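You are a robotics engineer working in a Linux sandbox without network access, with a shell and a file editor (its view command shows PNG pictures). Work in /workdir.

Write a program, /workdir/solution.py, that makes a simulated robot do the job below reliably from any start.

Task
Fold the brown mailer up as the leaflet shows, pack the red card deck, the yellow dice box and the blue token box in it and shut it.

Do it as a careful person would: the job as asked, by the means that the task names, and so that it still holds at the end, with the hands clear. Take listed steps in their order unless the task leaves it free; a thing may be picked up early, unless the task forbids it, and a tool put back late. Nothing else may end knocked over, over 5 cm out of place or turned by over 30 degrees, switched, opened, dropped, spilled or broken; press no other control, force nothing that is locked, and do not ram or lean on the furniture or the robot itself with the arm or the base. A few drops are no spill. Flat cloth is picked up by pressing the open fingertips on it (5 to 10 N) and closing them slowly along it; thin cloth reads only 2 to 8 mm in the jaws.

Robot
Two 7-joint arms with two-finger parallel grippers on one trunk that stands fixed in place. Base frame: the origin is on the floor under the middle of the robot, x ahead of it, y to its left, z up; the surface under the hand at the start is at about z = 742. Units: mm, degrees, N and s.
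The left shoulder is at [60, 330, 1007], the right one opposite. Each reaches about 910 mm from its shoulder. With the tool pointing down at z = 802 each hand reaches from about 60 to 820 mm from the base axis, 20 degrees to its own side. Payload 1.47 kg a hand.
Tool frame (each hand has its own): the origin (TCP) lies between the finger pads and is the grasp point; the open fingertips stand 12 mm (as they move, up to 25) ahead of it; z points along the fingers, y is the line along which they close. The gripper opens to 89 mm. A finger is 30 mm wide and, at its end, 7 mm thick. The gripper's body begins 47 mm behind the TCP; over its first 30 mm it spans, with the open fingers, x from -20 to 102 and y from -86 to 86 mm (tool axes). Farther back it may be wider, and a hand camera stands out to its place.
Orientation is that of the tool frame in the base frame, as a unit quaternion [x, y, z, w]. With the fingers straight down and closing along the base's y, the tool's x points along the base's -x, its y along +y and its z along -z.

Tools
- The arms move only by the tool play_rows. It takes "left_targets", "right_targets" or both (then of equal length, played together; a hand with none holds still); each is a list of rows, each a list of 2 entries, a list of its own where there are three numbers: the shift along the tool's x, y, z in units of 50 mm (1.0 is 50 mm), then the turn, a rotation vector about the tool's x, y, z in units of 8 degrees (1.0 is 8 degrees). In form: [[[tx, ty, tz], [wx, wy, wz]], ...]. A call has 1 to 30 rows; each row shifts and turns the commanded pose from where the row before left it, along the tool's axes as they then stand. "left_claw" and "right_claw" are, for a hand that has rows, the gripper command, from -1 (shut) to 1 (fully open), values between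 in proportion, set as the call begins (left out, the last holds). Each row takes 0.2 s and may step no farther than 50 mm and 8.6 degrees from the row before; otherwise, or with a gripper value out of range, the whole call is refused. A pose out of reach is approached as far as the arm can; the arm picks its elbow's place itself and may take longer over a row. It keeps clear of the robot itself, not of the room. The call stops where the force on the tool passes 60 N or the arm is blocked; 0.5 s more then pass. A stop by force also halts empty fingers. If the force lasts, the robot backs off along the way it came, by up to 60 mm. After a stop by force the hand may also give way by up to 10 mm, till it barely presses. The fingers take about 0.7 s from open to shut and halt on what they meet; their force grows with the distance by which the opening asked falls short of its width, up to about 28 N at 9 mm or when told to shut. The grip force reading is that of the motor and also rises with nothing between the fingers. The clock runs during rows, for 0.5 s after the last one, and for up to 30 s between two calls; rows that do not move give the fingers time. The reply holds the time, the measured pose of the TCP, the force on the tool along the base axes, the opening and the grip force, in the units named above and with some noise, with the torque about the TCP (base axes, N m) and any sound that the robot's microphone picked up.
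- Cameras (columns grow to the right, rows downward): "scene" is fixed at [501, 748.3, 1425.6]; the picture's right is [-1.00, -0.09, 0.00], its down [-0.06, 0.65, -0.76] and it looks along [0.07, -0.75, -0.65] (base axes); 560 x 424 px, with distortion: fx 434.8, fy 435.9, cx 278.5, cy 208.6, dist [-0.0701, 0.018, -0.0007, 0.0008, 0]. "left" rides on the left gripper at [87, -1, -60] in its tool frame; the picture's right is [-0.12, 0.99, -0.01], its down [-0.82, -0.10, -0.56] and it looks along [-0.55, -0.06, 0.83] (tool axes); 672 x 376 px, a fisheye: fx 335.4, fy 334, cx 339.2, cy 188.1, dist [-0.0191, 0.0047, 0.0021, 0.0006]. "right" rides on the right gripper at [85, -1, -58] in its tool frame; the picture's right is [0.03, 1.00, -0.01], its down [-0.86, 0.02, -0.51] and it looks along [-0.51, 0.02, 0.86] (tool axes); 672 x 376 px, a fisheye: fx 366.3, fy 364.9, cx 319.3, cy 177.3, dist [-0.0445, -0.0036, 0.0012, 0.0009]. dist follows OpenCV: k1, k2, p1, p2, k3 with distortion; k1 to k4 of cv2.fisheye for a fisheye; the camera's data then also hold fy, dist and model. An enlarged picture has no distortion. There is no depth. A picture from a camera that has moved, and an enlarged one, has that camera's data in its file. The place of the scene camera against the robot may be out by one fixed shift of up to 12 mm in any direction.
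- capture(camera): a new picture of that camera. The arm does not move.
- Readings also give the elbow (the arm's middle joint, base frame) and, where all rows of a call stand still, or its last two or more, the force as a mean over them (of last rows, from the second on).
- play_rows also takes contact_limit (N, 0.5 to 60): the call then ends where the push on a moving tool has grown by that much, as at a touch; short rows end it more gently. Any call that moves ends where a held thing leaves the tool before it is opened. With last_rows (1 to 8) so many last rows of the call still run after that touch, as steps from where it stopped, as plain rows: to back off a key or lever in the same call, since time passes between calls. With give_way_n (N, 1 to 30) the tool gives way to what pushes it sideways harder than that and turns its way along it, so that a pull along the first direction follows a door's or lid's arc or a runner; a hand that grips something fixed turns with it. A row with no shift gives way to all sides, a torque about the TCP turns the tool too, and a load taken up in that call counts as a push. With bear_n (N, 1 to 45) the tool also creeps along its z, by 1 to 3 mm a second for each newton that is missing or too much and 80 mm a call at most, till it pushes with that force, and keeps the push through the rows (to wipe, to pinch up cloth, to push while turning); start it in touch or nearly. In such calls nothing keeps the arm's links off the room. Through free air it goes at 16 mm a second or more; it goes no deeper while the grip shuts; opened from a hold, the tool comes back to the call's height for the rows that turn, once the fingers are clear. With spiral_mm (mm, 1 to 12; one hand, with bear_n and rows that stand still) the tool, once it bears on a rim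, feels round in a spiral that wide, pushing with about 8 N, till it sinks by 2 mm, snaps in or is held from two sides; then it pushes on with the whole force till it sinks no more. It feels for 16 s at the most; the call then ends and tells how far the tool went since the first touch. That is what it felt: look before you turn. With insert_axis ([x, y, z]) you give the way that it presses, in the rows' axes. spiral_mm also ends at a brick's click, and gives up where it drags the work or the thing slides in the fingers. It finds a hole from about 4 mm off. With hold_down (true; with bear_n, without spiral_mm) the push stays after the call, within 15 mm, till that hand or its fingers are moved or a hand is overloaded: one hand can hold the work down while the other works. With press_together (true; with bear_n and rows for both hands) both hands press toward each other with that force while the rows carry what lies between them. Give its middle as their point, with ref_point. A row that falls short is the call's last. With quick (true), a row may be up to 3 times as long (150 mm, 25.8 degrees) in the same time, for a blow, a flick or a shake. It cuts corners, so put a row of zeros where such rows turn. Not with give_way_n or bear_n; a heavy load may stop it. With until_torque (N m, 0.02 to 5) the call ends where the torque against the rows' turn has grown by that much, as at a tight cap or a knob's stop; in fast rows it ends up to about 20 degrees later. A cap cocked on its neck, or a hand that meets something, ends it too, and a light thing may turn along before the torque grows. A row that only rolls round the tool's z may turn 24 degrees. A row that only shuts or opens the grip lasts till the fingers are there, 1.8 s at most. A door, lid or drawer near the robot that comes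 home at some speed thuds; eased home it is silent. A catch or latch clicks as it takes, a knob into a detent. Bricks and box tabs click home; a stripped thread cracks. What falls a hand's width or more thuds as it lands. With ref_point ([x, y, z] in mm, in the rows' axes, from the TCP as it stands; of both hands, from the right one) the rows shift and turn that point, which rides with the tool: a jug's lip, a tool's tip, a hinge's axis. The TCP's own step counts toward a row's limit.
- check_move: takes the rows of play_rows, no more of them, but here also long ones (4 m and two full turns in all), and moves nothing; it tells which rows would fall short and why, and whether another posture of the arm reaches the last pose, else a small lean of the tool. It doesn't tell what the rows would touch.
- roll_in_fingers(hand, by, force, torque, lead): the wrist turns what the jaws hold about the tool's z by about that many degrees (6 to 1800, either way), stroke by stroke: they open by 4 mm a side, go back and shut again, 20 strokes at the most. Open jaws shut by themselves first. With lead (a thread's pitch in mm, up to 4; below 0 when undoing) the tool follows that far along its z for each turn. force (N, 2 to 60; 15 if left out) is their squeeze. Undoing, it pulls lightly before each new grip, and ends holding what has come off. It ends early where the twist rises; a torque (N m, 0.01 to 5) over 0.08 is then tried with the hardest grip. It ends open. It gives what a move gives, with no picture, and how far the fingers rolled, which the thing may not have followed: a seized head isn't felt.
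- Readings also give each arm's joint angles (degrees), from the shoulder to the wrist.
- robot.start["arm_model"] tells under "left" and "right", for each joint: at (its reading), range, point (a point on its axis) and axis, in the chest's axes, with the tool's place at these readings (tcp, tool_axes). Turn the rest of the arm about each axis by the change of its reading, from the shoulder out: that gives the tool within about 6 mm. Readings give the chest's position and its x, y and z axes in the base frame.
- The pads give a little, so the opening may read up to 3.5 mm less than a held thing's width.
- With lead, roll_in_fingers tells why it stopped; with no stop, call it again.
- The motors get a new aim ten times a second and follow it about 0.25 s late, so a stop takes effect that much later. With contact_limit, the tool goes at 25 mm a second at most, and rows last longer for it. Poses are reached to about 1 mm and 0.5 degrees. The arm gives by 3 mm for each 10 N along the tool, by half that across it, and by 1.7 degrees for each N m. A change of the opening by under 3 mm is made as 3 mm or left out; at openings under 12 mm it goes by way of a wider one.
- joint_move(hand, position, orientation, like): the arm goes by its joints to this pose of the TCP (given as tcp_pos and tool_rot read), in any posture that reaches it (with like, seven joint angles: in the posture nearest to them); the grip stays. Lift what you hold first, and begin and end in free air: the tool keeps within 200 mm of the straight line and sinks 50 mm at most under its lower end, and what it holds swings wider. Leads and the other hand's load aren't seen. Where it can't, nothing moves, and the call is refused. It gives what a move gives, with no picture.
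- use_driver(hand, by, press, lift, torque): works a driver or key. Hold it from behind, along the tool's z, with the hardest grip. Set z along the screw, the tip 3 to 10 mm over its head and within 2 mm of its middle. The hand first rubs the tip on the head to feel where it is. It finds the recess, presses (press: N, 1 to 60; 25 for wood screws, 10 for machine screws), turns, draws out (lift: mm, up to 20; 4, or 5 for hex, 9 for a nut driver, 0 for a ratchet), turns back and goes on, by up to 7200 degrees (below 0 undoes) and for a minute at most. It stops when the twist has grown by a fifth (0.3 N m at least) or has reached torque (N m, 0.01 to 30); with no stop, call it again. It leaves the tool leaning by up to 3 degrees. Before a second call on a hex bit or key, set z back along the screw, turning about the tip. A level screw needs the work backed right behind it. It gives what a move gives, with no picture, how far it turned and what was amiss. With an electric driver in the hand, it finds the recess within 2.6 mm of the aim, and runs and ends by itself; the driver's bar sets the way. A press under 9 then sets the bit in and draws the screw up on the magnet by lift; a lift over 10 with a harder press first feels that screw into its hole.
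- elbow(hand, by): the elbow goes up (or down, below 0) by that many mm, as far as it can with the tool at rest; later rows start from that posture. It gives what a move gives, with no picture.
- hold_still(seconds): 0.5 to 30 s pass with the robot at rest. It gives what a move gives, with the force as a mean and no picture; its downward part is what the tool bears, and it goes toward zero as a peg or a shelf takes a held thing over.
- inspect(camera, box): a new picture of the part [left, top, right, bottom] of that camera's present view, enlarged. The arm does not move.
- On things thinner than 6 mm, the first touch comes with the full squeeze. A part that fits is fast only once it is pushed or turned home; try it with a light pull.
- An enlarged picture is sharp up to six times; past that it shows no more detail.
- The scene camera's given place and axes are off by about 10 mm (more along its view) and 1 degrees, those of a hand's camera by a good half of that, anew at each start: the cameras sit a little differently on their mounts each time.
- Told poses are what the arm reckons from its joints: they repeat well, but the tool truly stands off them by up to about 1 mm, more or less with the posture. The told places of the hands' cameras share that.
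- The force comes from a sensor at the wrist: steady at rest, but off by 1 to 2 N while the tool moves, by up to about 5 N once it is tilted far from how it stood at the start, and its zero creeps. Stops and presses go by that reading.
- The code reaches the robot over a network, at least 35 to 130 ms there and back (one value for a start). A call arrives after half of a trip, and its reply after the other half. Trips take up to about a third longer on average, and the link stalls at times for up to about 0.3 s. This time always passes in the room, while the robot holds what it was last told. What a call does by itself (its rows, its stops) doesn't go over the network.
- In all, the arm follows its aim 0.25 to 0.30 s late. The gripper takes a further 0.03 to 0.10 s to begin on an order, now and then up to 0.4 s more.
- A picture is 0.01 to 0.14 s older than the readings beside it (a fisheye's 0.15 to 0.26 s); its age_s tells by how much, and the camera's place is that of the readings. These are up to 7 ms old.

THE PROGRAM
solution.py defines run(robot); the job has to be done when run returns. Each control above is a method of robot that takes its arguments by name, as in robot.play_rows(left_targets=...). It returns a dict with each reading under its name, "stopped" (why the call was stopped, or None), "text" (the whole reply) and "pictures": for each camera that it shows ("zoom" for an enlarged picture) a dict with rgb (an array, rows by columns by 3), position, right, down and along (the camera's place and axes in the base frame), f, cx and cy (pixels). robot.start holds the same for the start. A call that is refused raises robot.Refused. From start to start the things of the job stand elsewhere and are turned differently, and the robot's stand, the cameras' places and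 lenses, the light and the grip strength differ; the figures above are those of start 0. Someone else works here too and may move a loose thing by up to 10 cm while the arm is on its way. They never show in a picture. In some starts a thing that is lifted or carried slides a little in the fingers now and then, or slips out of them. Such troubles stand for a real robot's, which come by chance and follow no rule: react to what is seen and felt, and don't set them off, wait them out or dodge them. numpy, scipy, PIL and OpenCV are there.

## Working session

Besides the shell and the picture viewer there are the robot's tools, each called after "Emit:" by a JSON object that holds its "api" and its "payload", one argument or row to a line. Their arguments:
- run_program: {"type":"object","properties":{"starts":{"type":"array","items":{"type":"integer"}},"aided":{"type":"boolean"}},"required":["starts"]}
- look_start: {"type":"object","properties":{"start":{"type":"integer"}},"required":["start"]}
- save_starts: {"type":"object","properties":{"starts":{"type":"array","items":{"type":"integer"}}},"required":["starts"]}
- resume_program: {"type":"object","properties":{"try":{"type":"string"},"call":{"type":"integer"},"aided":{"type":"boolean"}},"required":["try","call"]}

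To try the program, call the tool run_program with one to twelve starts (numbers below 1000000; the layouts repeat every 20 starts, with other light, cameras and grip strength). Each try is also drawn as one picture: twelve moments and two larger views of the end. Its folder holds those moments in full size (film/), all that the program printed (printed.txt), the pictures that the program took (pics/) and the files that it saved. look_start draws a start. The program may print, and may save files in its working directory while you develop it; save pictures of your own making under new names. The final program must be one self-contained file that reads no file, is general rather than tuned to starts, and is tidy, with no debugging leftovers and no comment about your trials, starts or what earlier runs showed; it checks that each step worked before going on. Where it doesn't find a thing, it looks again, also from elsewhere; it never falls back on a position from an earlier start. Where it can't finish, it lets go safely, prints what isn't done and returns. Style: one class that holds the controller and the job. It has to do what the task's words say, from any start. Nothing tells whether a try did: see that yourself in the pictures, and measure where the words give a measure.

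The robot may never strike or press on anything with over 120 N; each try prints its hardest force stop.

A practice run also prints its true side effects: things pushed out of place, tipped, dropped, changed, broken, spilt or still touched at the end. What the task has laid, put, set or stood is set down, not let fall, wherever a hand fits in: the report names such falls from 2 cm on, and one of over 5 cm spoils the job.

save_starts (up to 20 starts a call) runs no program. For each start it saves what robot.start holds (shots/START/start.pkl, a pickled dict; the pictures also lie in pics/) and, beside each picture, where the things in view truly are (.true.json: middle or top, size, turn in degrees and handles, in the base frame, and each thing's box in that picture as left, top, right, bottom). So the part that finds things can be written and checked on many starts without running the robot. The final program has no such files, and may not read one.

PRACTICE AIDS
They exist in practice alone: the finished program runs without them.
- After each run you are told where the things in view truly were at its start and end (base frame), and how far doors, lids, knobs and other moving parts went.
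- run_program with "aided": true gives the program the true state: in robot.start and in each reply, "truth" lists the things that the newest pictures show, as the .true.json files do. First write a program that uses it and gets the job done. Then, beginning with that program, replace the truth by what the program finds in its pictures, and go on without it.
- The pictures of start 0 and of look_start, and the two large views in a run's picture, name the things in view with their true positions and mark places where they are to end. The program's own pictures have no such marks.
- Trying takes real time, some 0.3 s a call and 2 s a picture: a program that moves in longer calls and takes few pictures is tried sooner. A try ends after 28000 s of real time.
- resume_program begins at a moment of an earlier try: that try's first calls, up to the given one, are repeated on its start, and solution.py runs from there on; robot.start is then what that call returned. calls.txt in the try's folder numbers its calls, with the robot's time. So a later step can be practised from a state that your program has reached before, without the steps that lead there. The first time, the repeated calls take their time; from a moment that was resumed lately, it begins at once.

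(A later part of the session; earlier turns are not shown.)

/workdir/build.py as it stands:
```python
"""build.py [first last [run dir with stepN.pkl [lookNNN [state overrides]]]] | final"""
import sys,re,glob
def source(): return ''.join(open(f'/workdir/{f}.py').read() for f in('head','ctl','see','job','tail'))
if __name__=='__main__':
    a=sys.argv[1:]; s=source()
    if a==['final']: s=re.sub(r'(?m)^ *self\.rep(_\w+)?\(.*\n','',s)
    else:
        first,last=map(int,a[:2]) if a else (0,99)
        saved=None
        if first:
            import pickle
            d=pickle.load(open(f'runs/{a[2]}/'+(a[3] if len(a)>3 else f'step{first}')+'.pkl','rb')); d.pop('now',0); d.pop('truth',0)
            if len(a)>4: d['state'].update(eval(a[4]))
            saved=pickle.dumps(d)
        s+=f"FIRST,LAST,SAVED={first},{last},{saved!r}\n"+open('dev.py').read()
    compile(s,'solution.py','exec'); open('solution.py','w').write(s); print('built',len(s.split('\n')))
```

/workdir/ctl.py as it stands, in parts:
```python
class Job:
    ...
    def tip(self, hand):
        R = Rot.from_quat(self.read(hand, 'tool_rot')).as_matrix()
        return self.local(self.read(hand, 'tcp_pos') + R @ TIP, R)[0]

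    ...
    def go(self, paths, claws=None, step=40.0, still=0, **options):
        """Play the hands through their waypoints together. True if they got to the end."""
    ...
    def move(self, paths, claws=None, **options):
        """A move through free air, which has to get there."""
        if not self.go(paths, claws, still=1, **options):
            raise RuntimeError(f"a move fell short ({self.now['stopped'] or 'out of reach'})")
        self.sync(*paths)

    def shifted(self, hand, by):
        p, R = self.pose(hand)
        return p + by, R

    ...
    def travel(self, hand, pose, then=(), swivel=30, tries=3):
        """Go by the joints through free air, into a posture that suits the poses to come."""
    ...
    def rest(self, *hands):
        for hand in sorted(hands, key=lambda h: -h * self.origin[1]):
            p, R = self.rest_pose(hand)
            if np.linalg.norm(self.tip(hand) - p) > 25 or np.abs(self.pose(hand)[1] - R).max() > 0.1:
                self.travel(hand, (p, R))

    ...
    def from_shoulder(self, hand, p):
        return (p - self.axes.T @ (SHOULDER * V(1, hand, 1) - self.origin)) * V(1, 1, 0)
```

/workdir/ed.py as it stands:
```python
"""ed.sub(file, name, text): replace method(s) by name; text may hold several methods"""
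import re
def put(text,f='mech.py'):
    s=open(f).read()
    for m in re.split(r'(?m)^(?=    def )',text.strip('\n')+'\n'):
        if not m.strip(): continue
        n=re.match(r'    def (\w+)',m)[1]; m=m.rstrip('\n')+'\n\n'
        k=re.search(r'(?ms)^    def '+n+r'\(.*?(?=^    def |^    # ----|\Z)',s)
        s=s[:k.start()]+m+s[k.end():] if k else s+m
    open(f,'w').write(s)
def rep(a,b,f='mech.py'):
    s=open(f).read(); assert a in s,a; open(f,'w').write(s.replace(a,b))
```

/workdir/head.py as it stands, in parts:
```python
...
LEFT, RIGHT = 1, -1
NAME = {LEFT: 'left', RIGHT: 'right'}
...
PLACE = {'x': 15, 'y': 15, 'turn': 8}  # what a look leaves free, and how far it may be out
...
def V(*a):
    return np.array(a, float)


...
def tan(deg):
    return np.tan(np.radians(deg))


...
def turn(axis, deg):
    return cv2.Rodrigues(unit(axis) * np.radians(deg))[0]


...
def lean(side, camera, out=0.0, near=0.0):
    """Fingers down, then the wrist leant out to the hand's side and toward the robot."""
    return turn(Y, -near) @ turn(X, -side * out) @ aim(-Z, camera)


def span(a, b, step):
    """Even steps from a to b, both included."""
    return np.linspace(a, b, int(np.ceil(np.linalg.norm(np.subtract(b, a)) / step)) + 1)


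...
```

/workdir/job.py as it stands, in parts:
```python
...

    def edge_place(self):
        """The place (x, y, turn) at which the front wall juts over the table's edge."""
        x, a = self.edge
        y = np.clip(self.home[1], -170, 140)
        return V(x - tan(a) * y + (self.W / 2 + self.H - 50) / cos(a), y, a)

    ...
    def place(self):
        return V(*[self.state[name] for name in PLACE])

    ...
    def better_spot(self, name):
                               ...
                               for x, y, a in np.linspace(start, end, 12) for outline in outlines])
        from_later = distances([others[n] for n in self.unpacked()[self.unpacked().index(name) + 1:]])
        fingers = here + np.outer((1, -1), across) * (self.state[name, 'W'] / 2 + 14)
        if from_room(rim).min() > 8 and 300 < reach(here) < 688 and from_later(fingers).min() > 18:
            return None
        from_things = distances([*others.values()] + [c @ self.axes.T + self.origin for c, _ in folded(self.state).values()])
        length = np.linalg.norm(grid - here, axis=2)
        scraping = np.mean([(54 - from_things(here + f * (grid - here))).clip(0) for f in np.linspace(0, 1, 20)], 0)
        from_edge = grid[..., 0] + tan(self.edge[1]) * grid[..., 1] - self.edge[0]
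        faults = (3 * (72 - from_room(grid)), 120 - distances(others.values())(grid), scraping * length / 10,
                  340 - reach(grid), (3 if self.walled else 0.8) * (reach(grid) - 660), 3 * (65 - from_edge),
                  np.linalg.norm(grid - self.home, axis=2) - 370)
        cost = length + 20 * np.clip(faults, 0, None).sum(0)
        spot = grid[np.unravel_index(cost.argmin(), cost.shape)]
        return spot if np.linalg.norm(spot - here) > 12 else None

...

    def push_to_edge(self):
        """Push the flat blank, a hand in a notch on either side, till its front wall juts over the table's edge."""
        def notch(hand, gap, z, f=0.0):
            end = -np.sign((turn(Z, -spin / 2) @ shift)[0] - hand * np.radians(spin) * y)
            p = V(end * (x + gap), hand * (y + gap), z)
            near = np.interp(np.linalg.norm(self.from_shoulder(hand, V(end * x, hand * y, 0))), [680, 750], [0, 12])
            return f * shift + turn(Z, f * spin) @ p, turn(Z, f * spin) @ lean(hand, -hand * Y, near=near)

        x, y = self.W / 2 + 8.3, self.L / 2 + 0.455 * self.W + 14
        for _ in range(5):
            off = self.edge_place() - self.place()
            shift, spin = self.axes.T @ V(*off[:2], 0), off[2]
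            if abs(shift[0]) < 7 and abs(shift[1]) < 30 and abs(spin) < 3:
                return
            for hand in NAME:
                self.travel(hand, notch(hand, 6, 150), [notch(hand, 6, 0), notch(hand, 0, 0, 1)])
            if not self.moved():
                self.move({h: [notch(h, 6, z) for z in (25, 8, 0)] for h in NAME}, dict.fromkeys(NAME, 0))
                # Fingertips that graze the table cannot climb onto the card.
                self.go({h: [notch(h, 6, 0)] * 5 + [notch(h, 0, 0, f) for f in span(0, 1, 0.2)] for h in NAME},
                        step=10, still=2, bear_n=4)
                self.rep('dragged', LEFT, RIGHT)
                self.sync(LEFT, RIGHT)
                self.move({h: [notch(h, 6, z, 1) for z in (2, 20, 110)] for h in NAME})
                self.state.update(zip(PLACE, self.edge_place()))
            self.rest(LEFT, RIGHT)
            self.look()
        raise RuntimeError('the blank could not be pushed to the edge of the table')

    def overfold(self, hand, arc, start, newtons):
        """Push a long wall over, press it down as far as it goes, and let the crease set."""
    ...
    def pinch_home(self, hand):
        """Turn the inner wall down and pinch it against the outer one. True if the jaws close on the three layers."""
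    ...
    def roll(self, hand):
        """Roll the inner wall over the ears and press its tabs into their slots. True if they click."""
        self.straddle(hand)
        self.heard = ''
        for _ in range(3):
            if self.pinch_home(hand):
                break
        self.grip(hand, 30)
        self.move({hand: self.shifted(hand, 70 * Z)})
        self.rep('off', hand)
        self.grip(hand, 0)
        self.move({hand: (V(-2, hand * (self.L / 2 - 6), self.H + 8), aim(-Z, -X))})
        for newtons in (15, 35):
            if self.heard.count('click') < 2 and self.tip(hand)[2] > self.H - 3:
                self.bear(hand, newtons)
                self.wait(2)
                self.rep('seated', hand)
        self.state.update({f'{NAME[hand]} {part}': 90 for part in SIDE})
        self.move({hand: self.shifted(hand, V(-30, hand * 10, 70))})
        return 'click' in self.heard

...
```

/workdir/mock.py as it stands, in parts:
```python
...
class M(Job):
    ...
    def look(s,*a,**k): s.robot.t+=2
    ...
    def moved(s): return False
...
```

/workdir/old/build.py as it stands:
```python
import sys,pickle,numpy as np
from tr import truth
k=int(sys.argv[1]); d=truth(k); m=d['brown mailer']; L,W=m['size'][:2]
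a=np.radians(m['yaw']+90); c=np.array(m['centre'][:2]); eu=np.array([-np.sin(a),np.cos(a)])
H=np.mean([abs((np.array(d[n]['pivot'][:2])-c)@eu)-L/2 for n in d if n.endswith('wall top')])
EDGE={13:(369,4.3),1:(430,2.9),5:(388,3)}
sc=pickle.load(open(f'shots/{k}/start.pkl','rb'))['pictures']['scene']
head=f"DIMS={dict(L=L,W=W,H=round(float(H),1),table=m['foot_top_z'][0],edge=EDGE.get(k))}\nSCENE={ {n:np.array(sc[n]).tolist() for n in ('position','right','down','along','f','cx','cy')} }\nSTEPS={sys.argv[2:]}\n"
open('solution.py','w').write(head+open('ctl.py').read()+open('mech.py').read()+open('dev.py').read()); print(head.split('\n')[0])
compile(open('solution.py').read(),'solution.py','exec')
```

```bash
cd /workdir && cat > e67.py <<'EOF'
import ed
f='job.py'
ed.put('''
    def push_to_edge(self):
        """Push the flat blank, a hand in a notch on either side, till its front wall juts over the table's edge."""
        def notch(hand, gap, z, f=0.0):
            end = -np.sign((turn(Z, -spin / 2) @ shift)[0] - hand * np.radians(spin) * y)
            corner, R = V(end * x, hand * y, 0), turn(Z, f * spin)
            if self.from_edge(self.origin + self.axes @ corner) > 18:
                z -= 3  # fingertips that graze the table cannot climb onto the card
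            near = np.interp(np.linalg.norm(self.from_shoulder(hand, corner)), [680, 750], [0, 12])
            return f * shift + R @ (corner + V(end * gap, hand * gap, z)), R @ lean(hand, -hand * Y, near=near)

        x, y = self.W / 2 + 8.3, self.L / 2 + 0.455 * self.W + 14
        for _ in range(5):
            off = self.edge_place() - self.place()
            shift, spin = self.axes.T @ V(*off[:2], 0), off[2]
            if abs(shift[0]) < 7 and abs(shift[1]) < 30 and abs(spin) < 3:
                return
            for hand in NAME:
                self.travel(hand, notch(hand, 6, 150), [notch(hand, 6, 0), notch(hand, 0, 0, 1)])
            if not self.moved():
                self.go({h: [notch(h, 6, z) for z in (28, 11, 4, 1)] for h in NAME}, dict.fromkeys(NAME, 0), still=1)
                self.rep('landed', LEFT, RIGHT)
                if self.go({h: [notch(h, 0, 1, f) for f in span(0, 1, 0.2)] for h in NAME}, step=5, contact_limit=15):
                    self.state.update(zip(PLACE, self.edge_place()))
                self.rep('dragged', LEFT, RIGHT)
                self.move({h: [self.shifted(h, V(0, h * 6, z)) for z in (20, 110)] for h in NAME})
            self.rest(LEFT, RIGHT)
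            self.look()
        raise RuntimeError('the blank could not be pushed to the edge of the table')
''',f)
ed.rep('''    def edge_place(self):''','''    def from_edge(self, points):
        """How far points of the base frame lie behind the table's front edge."""
        return points[..., 0] + tan(self.edge[1]) * points[..., 1] - self.edge[0]

    def edge_place(self):''',f)
ed.rep("        from_edge = grid[..., 0] + tan(self.edge[1]) * grid[..., 1] - self.edge[0]\n","",f)
ed.rep("3 * (65 - from_edge)","3 * (65 - self.from_edge(grid))",f)
ed.rep("""            if self.pinch_home(hand):
                break
""","""            if self.pinch_home(hand):  # the pads draw the tabs down into the mouths of the slots
                self.go({hand: self.shifted(hand, -12 * Z)}, step=3, still=2, contact_limit=28)
                self.rep('drawn', hand)
                break
""",f)
ed.rep("""        for newtons in (15, 35):
            if self.heard.count('click') < 2 and self.tip(hand)[2] > self.H - 3:
""","""        for newtons in (15, 26):
            if self.heard.count('click') < 2 and self.tip(hand)[2] > self.H - 3:
""",f)
EOF
python3 e67.py && python3 build.py 5 6 061_start14 && grep "== 5" runs/061_start14/log.txt;  ./lg 061_start19 1 12 | grep "slide \|slid " | cut -c1-110
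```

```text
built 1594
== 5 rolling the right side wall after call 187
[34 50s] slide yellow dice box to [730. 75. 731.7] M=[0.9 -0.8 1.3] 0 t0
[41 61s] slid l:[213.7 337.6 14.4] f[-0.7 0.4 3.1] o0 M=[0.9 -0.8 1.3] 0 t0
[48 66s] slide yellow dice box to [730. 75. 731.7] M=[0.9 -0.9 1.3] 0 t0
[55 77s] slid l:[274.7 292. 14.5] f[-2.2 1.4 7.2] o0 M=[0.9 -0.9 1.3] 0 t0
[62 82s] slide yellow dice box to [730. 75. 731.7] M=[0.9 -0.9 1.3] 0 t0
[69 93s] slid l:[275.3 293.1 16.2] f[-2.3 1.7 7.9] o0 M=[0.9 -0.9 1.3] 0 t0
[76 98s] slide red card deck to [515. -565. 731.7] M=[0.9 -0.9 1.3] 0 t0
[83 110s] slid r:[11.8 -327. 14.7] f[0.5 2.7 7. ] o0 M=[0.9 -0.9 1.3] 0 t0
[358 542s] slide yellow dice box to [525. 185. 731.7] LIW=94 LWT=86 L=-2 RIW=92 RWT=88 M=[0.5 -0.6 1.3] 0 t0
[365 559s] slid l:[10.8 254.6 4.2] f[2.8 -2.7 6.8] o0 LIW=94 LWT=86 L=-2 M=[0.5 -0.6 1.3] 0 t0
[372 566s] slide yellow dice box to [525. 185. 731.7] LIW=94 LWT=86 L=-2 RIW=92 RWT=88 M=[0.5 -0.7 1.3] 0 t0
[379 583s] slid l:[11.1 252.8 3.5] f[3.5 -2.5 7.3] o0 LIW=94 LWT=86 L=-2 M=[0.5 -0.7 1.3] 0 t0
```

```bash
cd /workdir && ls && wc -l head.py ctl.py see.py job.py tail.py dev.py solution.py && cat build.py
```

```text
build.py
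ctl.py
dev.py
e.py
e60.py
e61.py
e62.py
e63.py
e64.py
e65.py
e66.py
e67.py
ed.py
edges.pkl
head.py
job.py
kin.py
ld.py
lg
m.png
mock.py
mont.py
old
pics
runs
see.py
shots
sm.py
snap.py
solution.py
start0
t1.py
t4.py
t60.py
t61.py
t62.py
t63.py
t9.py
tail.py
tr.py
v
v63.png
x1.py
xb.py
   153 head.py
   204 ctl.py
   289 see.py
   837 job.py
    55 tail.py
    54 dev.py
  1593 solution.py
  3185 total
"""build.py [first last [run dir with stepN.pkl [lookNNN [state overrides]]]] | final"""
import sys,re,glob
def source(): return ''.join(open(f'/workdir/{f}.py').read() for f in('head','ctl','see','job','tail'))
if __name__=='__main__':
    a=sys.argv[1:]; s=source()
    if a==['final']: s=re.sub(r'(?m)^ *self\.rep(_\w+)?\(.*\n','',s)
    else:
        first,last=map(int,a[:2]) if a else (0,99)
        saved=None
        if first:
            import pickle
            d=pickle.load(open(f'runs/{a[2]}/'+(a[3] if len(a)>3 else f'step{first}')+'.pkl','rb')); d.pop('now',0); d.pop('truth',0)
            if len(a)>4: d['state'].update(eval(a[4]))
            saved=pickle.dumps(d)
        s+=f"FIRST,LAST,SAVED={first},{last},{saved!r}\n"+open('dev.py').read()
    compile(s,'solution.py','exec'); open('solution.py','w').write(s); print('built',len(s.split('\n')))
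```

Emit:
{"api": "resume_program", "payload": {
  "try": "061_start14",
  "call": 187,
  "aided": true
}}

```text
start 14: the program ran to its end; ended at 465 s after 105 calls; force stops 0; side effects: order front is still touched; picture: runs/062_start14/film.png
truly, at the start (base frame, mm): brown mailer middle [512.0, 91.0, 736.0], turned -64.0 degrees; red card deck middle [676.0, 393.0, 743.0], turned -78.0 degrees; brown mailer inside top [516.0, 93.0, 738.0], turned -64.0 degrees; yellow dice box middle [473.0, -287.0, 742.0], turned 3.0 degrees; blue token box middle [684.0, -297.0, 743.0], turned -49.0 degrees; brown mailer right front ear middle [485.0, -54.0, 736.0], turned to -0.0 degrees (shut 90.0, open 0.0); brown mailer right wall top middle [589.0, -65.0, 736.0], turned to 0.0 degrees (shut 90.0, open 0.0); brown mailer right outer wall middle [572.0, -29.0, 736.0], turned to -0.0 degrees (shut 90.0, open 0.0); brown mailer right inner wall middle [607.0, -100.0, 736.0], turned to 0.0 degrees (shut 90.0, open 0.0); brown mailer front wall middle [432.0, 51.0, 736.0], turned to -0.0 degrees (shut 90.0, open 0.0); brown mailer left outer wall middle [453.0, 211.0, 736.0], turned to -0.0 degrees (shut 90.0, open 0.0); brown mailer left wall top middle [436.0, 247.0, 736.0], turned to 0.0 degrees (shut 90.0, open 0.0); brown mailer left front ear middle [380.0, 158.0, 736.0], turned to -0.0 degrees (shut 90.0, open 0.0); brown mailer left inner wall middle [418.0, 282.0, 736.0], turned to 0.0 degrees (shut 90.0, open 0.0); brown mailer left back ear middle [540.0, 237.0, 736.0], turned to 0.0 degrees (shut 90.0, open 0.0); brown mailer right back ear middle [645.0, 24.0, 736.0], turned to 0.0 degrees (shut 90.0, open 0.0)
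truly, at the end (base frame, mm): brown mailer middle [491.0, 22.0, 737.0], turned -90.0 degrees; red card deck middle [676.0, 393.0, 743.0], turned -78.0 degrees; brown mailer inside top [494.0, 22.0, 739.0], turned -90.0 degrees; yellow dice box middle [473.0, -287.0, 742.0], turned 3.0 degrees; blue token box middle [684.0, -297.0, 743.0], turned -49.0 degrees; brown mailer right front ear middle [462.0, -73.0, 772.0], turned to 89.5 degrees (shut 90.0, open 0.0); brown mailer front wall middle [437.0, 21.0, 774.0], turned to 89.6 degrees (shut 90.0, open 0.0); brown mailer right wall top middle [492.0, -73.0, 810.0], turned to 84.9 degrees (shut 90.0, open 0.0); brown mailer right inner wall middle [492.0, -69.0, 774.0], turned to 94.5 degrees (shut 90.0, open 0.0); brown mailer right outer wall middle [492.0, -76.0, 773.0], turned to 89.6 degrees (shut 90.0, open 0.0); brown mailer right back ear middle [521.0, -72.0, 771.0], turned to 89.5 degrees (shut 90.0, open 0.0); brown mailer back wall middle [545.0, 22.0, 773.0], turned to 90.7 degrees (shut 90.0, open 0.0); brown mailer lid middle [551.0, 22.0, 861.0], turned to -7.9 degrees (shut 90.0, open 0.0); brown mailer right lid wing middle [553.0, -91.0, 861.0], turned to -0.6 degrees (shut 90.0, open 0.0); brown mailer left front ear middle [460.0, 116.0, 773.0], turned to 89.6 degrees (shut 90.0, open 0.0); brown mailer left inner wall middle [490.0, 113.0, 775.0], turned to 93.7 degrees (shut 90.0, open 0.0)
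truly, parts that move: brown mailer right front ear turns from 90 (shut) to 0 (open) degrees: -0 at the start, -78.9 to 156.5 on the way, 89.5 at the end; brown mailer right wall top turns from 90 (shut) to 0 (open) degrees: 0 at the start, -0.2 to 98.1 on the way, 84.9 at the end; brown mailer right outer wall turns from 90 (shut) to 0 (open) degrees: -0 at the start, -0 to 90.3 on the way, 89.6 at the end; brown mailer right inner wall turns from 90 (shut) to 0 (open) degrees: 0 at the start, 0 to 109.5 on the way, 94.5 at the end; brown mailer front wall turns from 90 (shut) to 0 (open) degrees: -0 at the start, -0 to 161.9 on the way, 89.6 at the end; brown mailer left outer wall turns from 90 (shut) to 0 (open) degrees: -0 at the start, -0.1 to 90.3 on the way, 90.3 at the end; brown mailer left wall top turns from 90 (shut) to 0 (open) degrees: 0 at the start, 0 to 98.2 on the way, 86 at the end; brown mailer left front ear turns from 90 (shut) to 0 (open) degrees: -0 at the start, -78.9 to 156.7 on the way, 89.6 at the end
cpu 4
```

```bash
cd /workdir && cat runs/062_start14/log.txt | cut -c1-220 | tail -80
```

```text
== 5 rolling the right side wall after call 0
[4 318s] down r:[  -5.6 -240.3   13.4] f[-0.2 -0.8 -0.7] o0 l:[-53.3  42.5  51.1] f[ 0.7  0.7 -0.1] o3 BW=76 LBE=86 L=-9 RIW=5 ROW=9 RWT=5 M=[0.5 0.9 2.1] -0 t0
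[5 321s] 85 r:[  -8.6 -114.8  132.8] f[ 0.2 -0.4  0.3] o0 BW=76 LBE=86 RBE=87 RIW=7 ROW=82 RWT=7 M=[0.5 0.9 2.1] -0 t0
[11 333s] squared r:[  56.5 -114.   133.7] f[ 0.2 -0.6 -0.6] o3 LBE=86 L=-4 RBE=87 RLW=-5 M=[0.5 0.9 2.1] -0 t0
[13 336s] left r:[  26.8 -189.   224. ] f[-0.  -0.8 -0.6] o24 LBE=86 L=-8 M=[0.5 0.9 2.1] -0 t0
[17 338s] LOOK 0.94 [489.2 161.4   0. ] err[-0.8 -0.6  0. ] L=-5 LFE=88(92) ROW=43 RFE=88(91)
[22 350s] astride r:[ -5.  -72.9  51.3] f[0.6 0.2 1.5] o72 LBE=86 L=-8 RIW=12 RWT=96 M=[0.8 0.6 1.1] -0 t0
[26 354s] b154 r:[ -5.5 -82.2  20.5] f[-0.4  1.1  1.8] o38 LBE=86 RIW=55 RWT=98 M=[ 0.8 -0.4  1.1] -0 t0
[27 356s] o22 -8 r:[ -5.3 -88.8  23.9] f[ 0.6  2.7 -2.5] o24 LBE=86 RIW=75 M=[ 0.8 -2.4  3.1] -0 t1
[28 357s] o0 -3 r:[ -5.5 -92.   25.7] f[-0.5  4.2 -1.1] o21 LBE=86 RIW=86 RWT=83 M=[ 0.8 -3.4  4.1] -0 t1
[29 359s] o0 6 r:[ -6.7 -98.1  27.1] f[-0.5  9.1 -0.3] o14 LBE=86 LOW=2 RIW=104 RWT=71 M=[-0.3 -6.4  5.1] -1 t2
[30 360s] o0 11 r:[  -8.  -101.7   26.5] f[-0.4 12.5 -2.3] o10 LBE=86 RIW=110 RWT=71 M=[-1.3 -8.4  4.1] -1 t2
[32 364s] drawn r:[ -4.7 -93.6  21.2] f[-1.9 -3.4 14.3] o9 LBE=86 RIW=108 RWT=72 M=[0.8 0.6 1.1] -0 t0
[34 366s] off r:[ -5.1 -94.4  83.6] f[-0.2  0.1  0.4] o30 LBE=86 L=-8 RIW=103 RWT=76 M=[0.8 0.6 2.1] -0 t0
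   # 37 ['heard: click, click']
[38 373s] seated r:[ -1.6 -90.3  75.9] f[-3.2 -2.  14.4] o0 LBE=86 L=-8 RIW=95 RWT=85 M=[0.8 0.6 1.1] -0 t0
[44 377s] LOOK 0.94 [490.  161.2   0.3] err[ 0.  -0.8  0.3] L=-7 LFE=88(92) RWT=90(85) RIW=90(94) RFE=86(90) RBE=86
== 6 rolling the left side wall after call 44
[52 386s] LOOK 0.94 [489.9 161.    0.2] err[-0.1 -1.   0.2] L=-8 LFE=87(92) RWT=90(85) RIW=90(94)
[55 392s] pinched r:[-54.  -43.   50.4] f[ 0.  -0.3  0. ] o3 LBE=86 L=-8 RIW=94 RWT=85 M=[-0.9  1.   1.1] 1 t0
[60 395s] LOOK 0.93 [489.8  21.2   0.2] err[-0.2 -0.8  0.2] L=-8 LFE=87(92) RWT=90(85) RIW=90(94)
[64 404s] squared l:[ 56.6 114.2 134.4] f[ 0.4 -0.8 -0. ] o3 LBE=86 LLW=-5 L=-3 RIW=94 RWT=85 M=[0.2 0.8 3.1] 1 t0
[66 407s] left l:[ 26.  189.8 224. ] f[-0.1 -0.5 -0.9] o24 L=-8 RIW=94 RWT=85 M=[0.2 0.8 3.1] -0 t0
[70 414s] down l:[ -4.3 241.2  14. ] f[-0.3  0.7 -0.9] o0 r:[-53.1 -43.6  51. ] f[ 0.1 -0.7 -0.2] o3 LIW=4 LOW=9 LWT=5 L=-8 RIW=94 RWT=85 M=[1.2 0.8 3.1] -0 t0
[71 418s] 85 l:[ -4.9 118.9 132.7] f[ 0.3  0.6 -0.8] o0 LIW=7 LOW=81 LWT=7 RIW=94 RWT=85 M=[ 1.2 -0.2  3.1] -0 t0
[77 424s] LOOK 0.97 [489.9  20.9   0.3] err[-1.1 -1.1  0.3] L=-6 LOW=39 LIW=-2(1) LFE=87(92) RWT=90(85) RIW=90(94)
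[82 435s] astride l:[-5.6 73.  52.2] f[ 1.1 -0.2  0.7] o72 LIW=11 LWT=95 RIW=94 RWT=85 M=[1.1 1.1 2.1] -0 t1
[86 440s] b154 l:[-5.5 81.8 21.9] f[-0.1 -0.5  1. ] o38 LIW=53 LWT=98 RIW=94 RWT=85 M=[1.1 0.1 2.1] -0 t0
[87 441s] o22 -8 l:[-5.6 88.8 26.2] f[-0.4 -2.4 -3.1] o25 LIW=68 LWT=95 RIW=94 RWT=85 M=[1.1 2.1 4.1] -0 t1
[88 442s] o0 -3 l:[-6.1 91.4 27.5] f[-1.1 -4.  -1.9] o22 LIW=81 LWT=86 RIW=94 RWT=85 M=[1.1 3.1 4.1] -0 t1
[89 444s] o0 6 l:[-6.5 96.1 28.6] f[ -2.  -10.5   0.3] o19 LWT=80 RIW=94 RWT=85 M=[1.1 7.1 5.1] -0 t2
[90 446s] o0 11 l:[-7.  98.7 28.8] f[ -2.8 -13.8   1.3] o17 LIW=97 LWT=75 RIW=94 RWT=85 M=[0.1 8.1 5.1] 1 t2
[91 448s] o0 15 l:[ -7.4 102.7  28.9] f[ -2.  -15.    0.2] o11 LIW=110 LWT=69 RIW=94 RWT=85 M=[0.1 9.1 5.1] 1 t1
[93 451s] drawn l:[-4.5 93.2 23.5] f[-6.7  4.8 20.1] o9 LIW=108 LWT=72 RIW=94 RWT=85 M=[ 2.1 -0.9  2.1] -0 t0
[95 454s] off l:[-5.1 94.  84.9] f[ 0.5 -0.2 -0.4] o30 LIW=103 LWT=76 RIW=94 RWT=85 M=[1.1 1.1 2.1] -0 t1
   # 98 ['heard: click, click']
[99 461s] seated l:[-1.5 90.7 74.7] f[-4.5  2.8 15.1] o0 LIW=94 LWT=87 RIW=94 RWT=85 M=[2.1 0.1 2.1] -0 t0
[105 465s] LOOK 0.97 [490.7  20.8   0.6] err[-0.3 -1.2  0.6] L=-7 LIW=90(94) LFE=85(90) LBE=86 RWT=90(85) RIW=90(94)
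```

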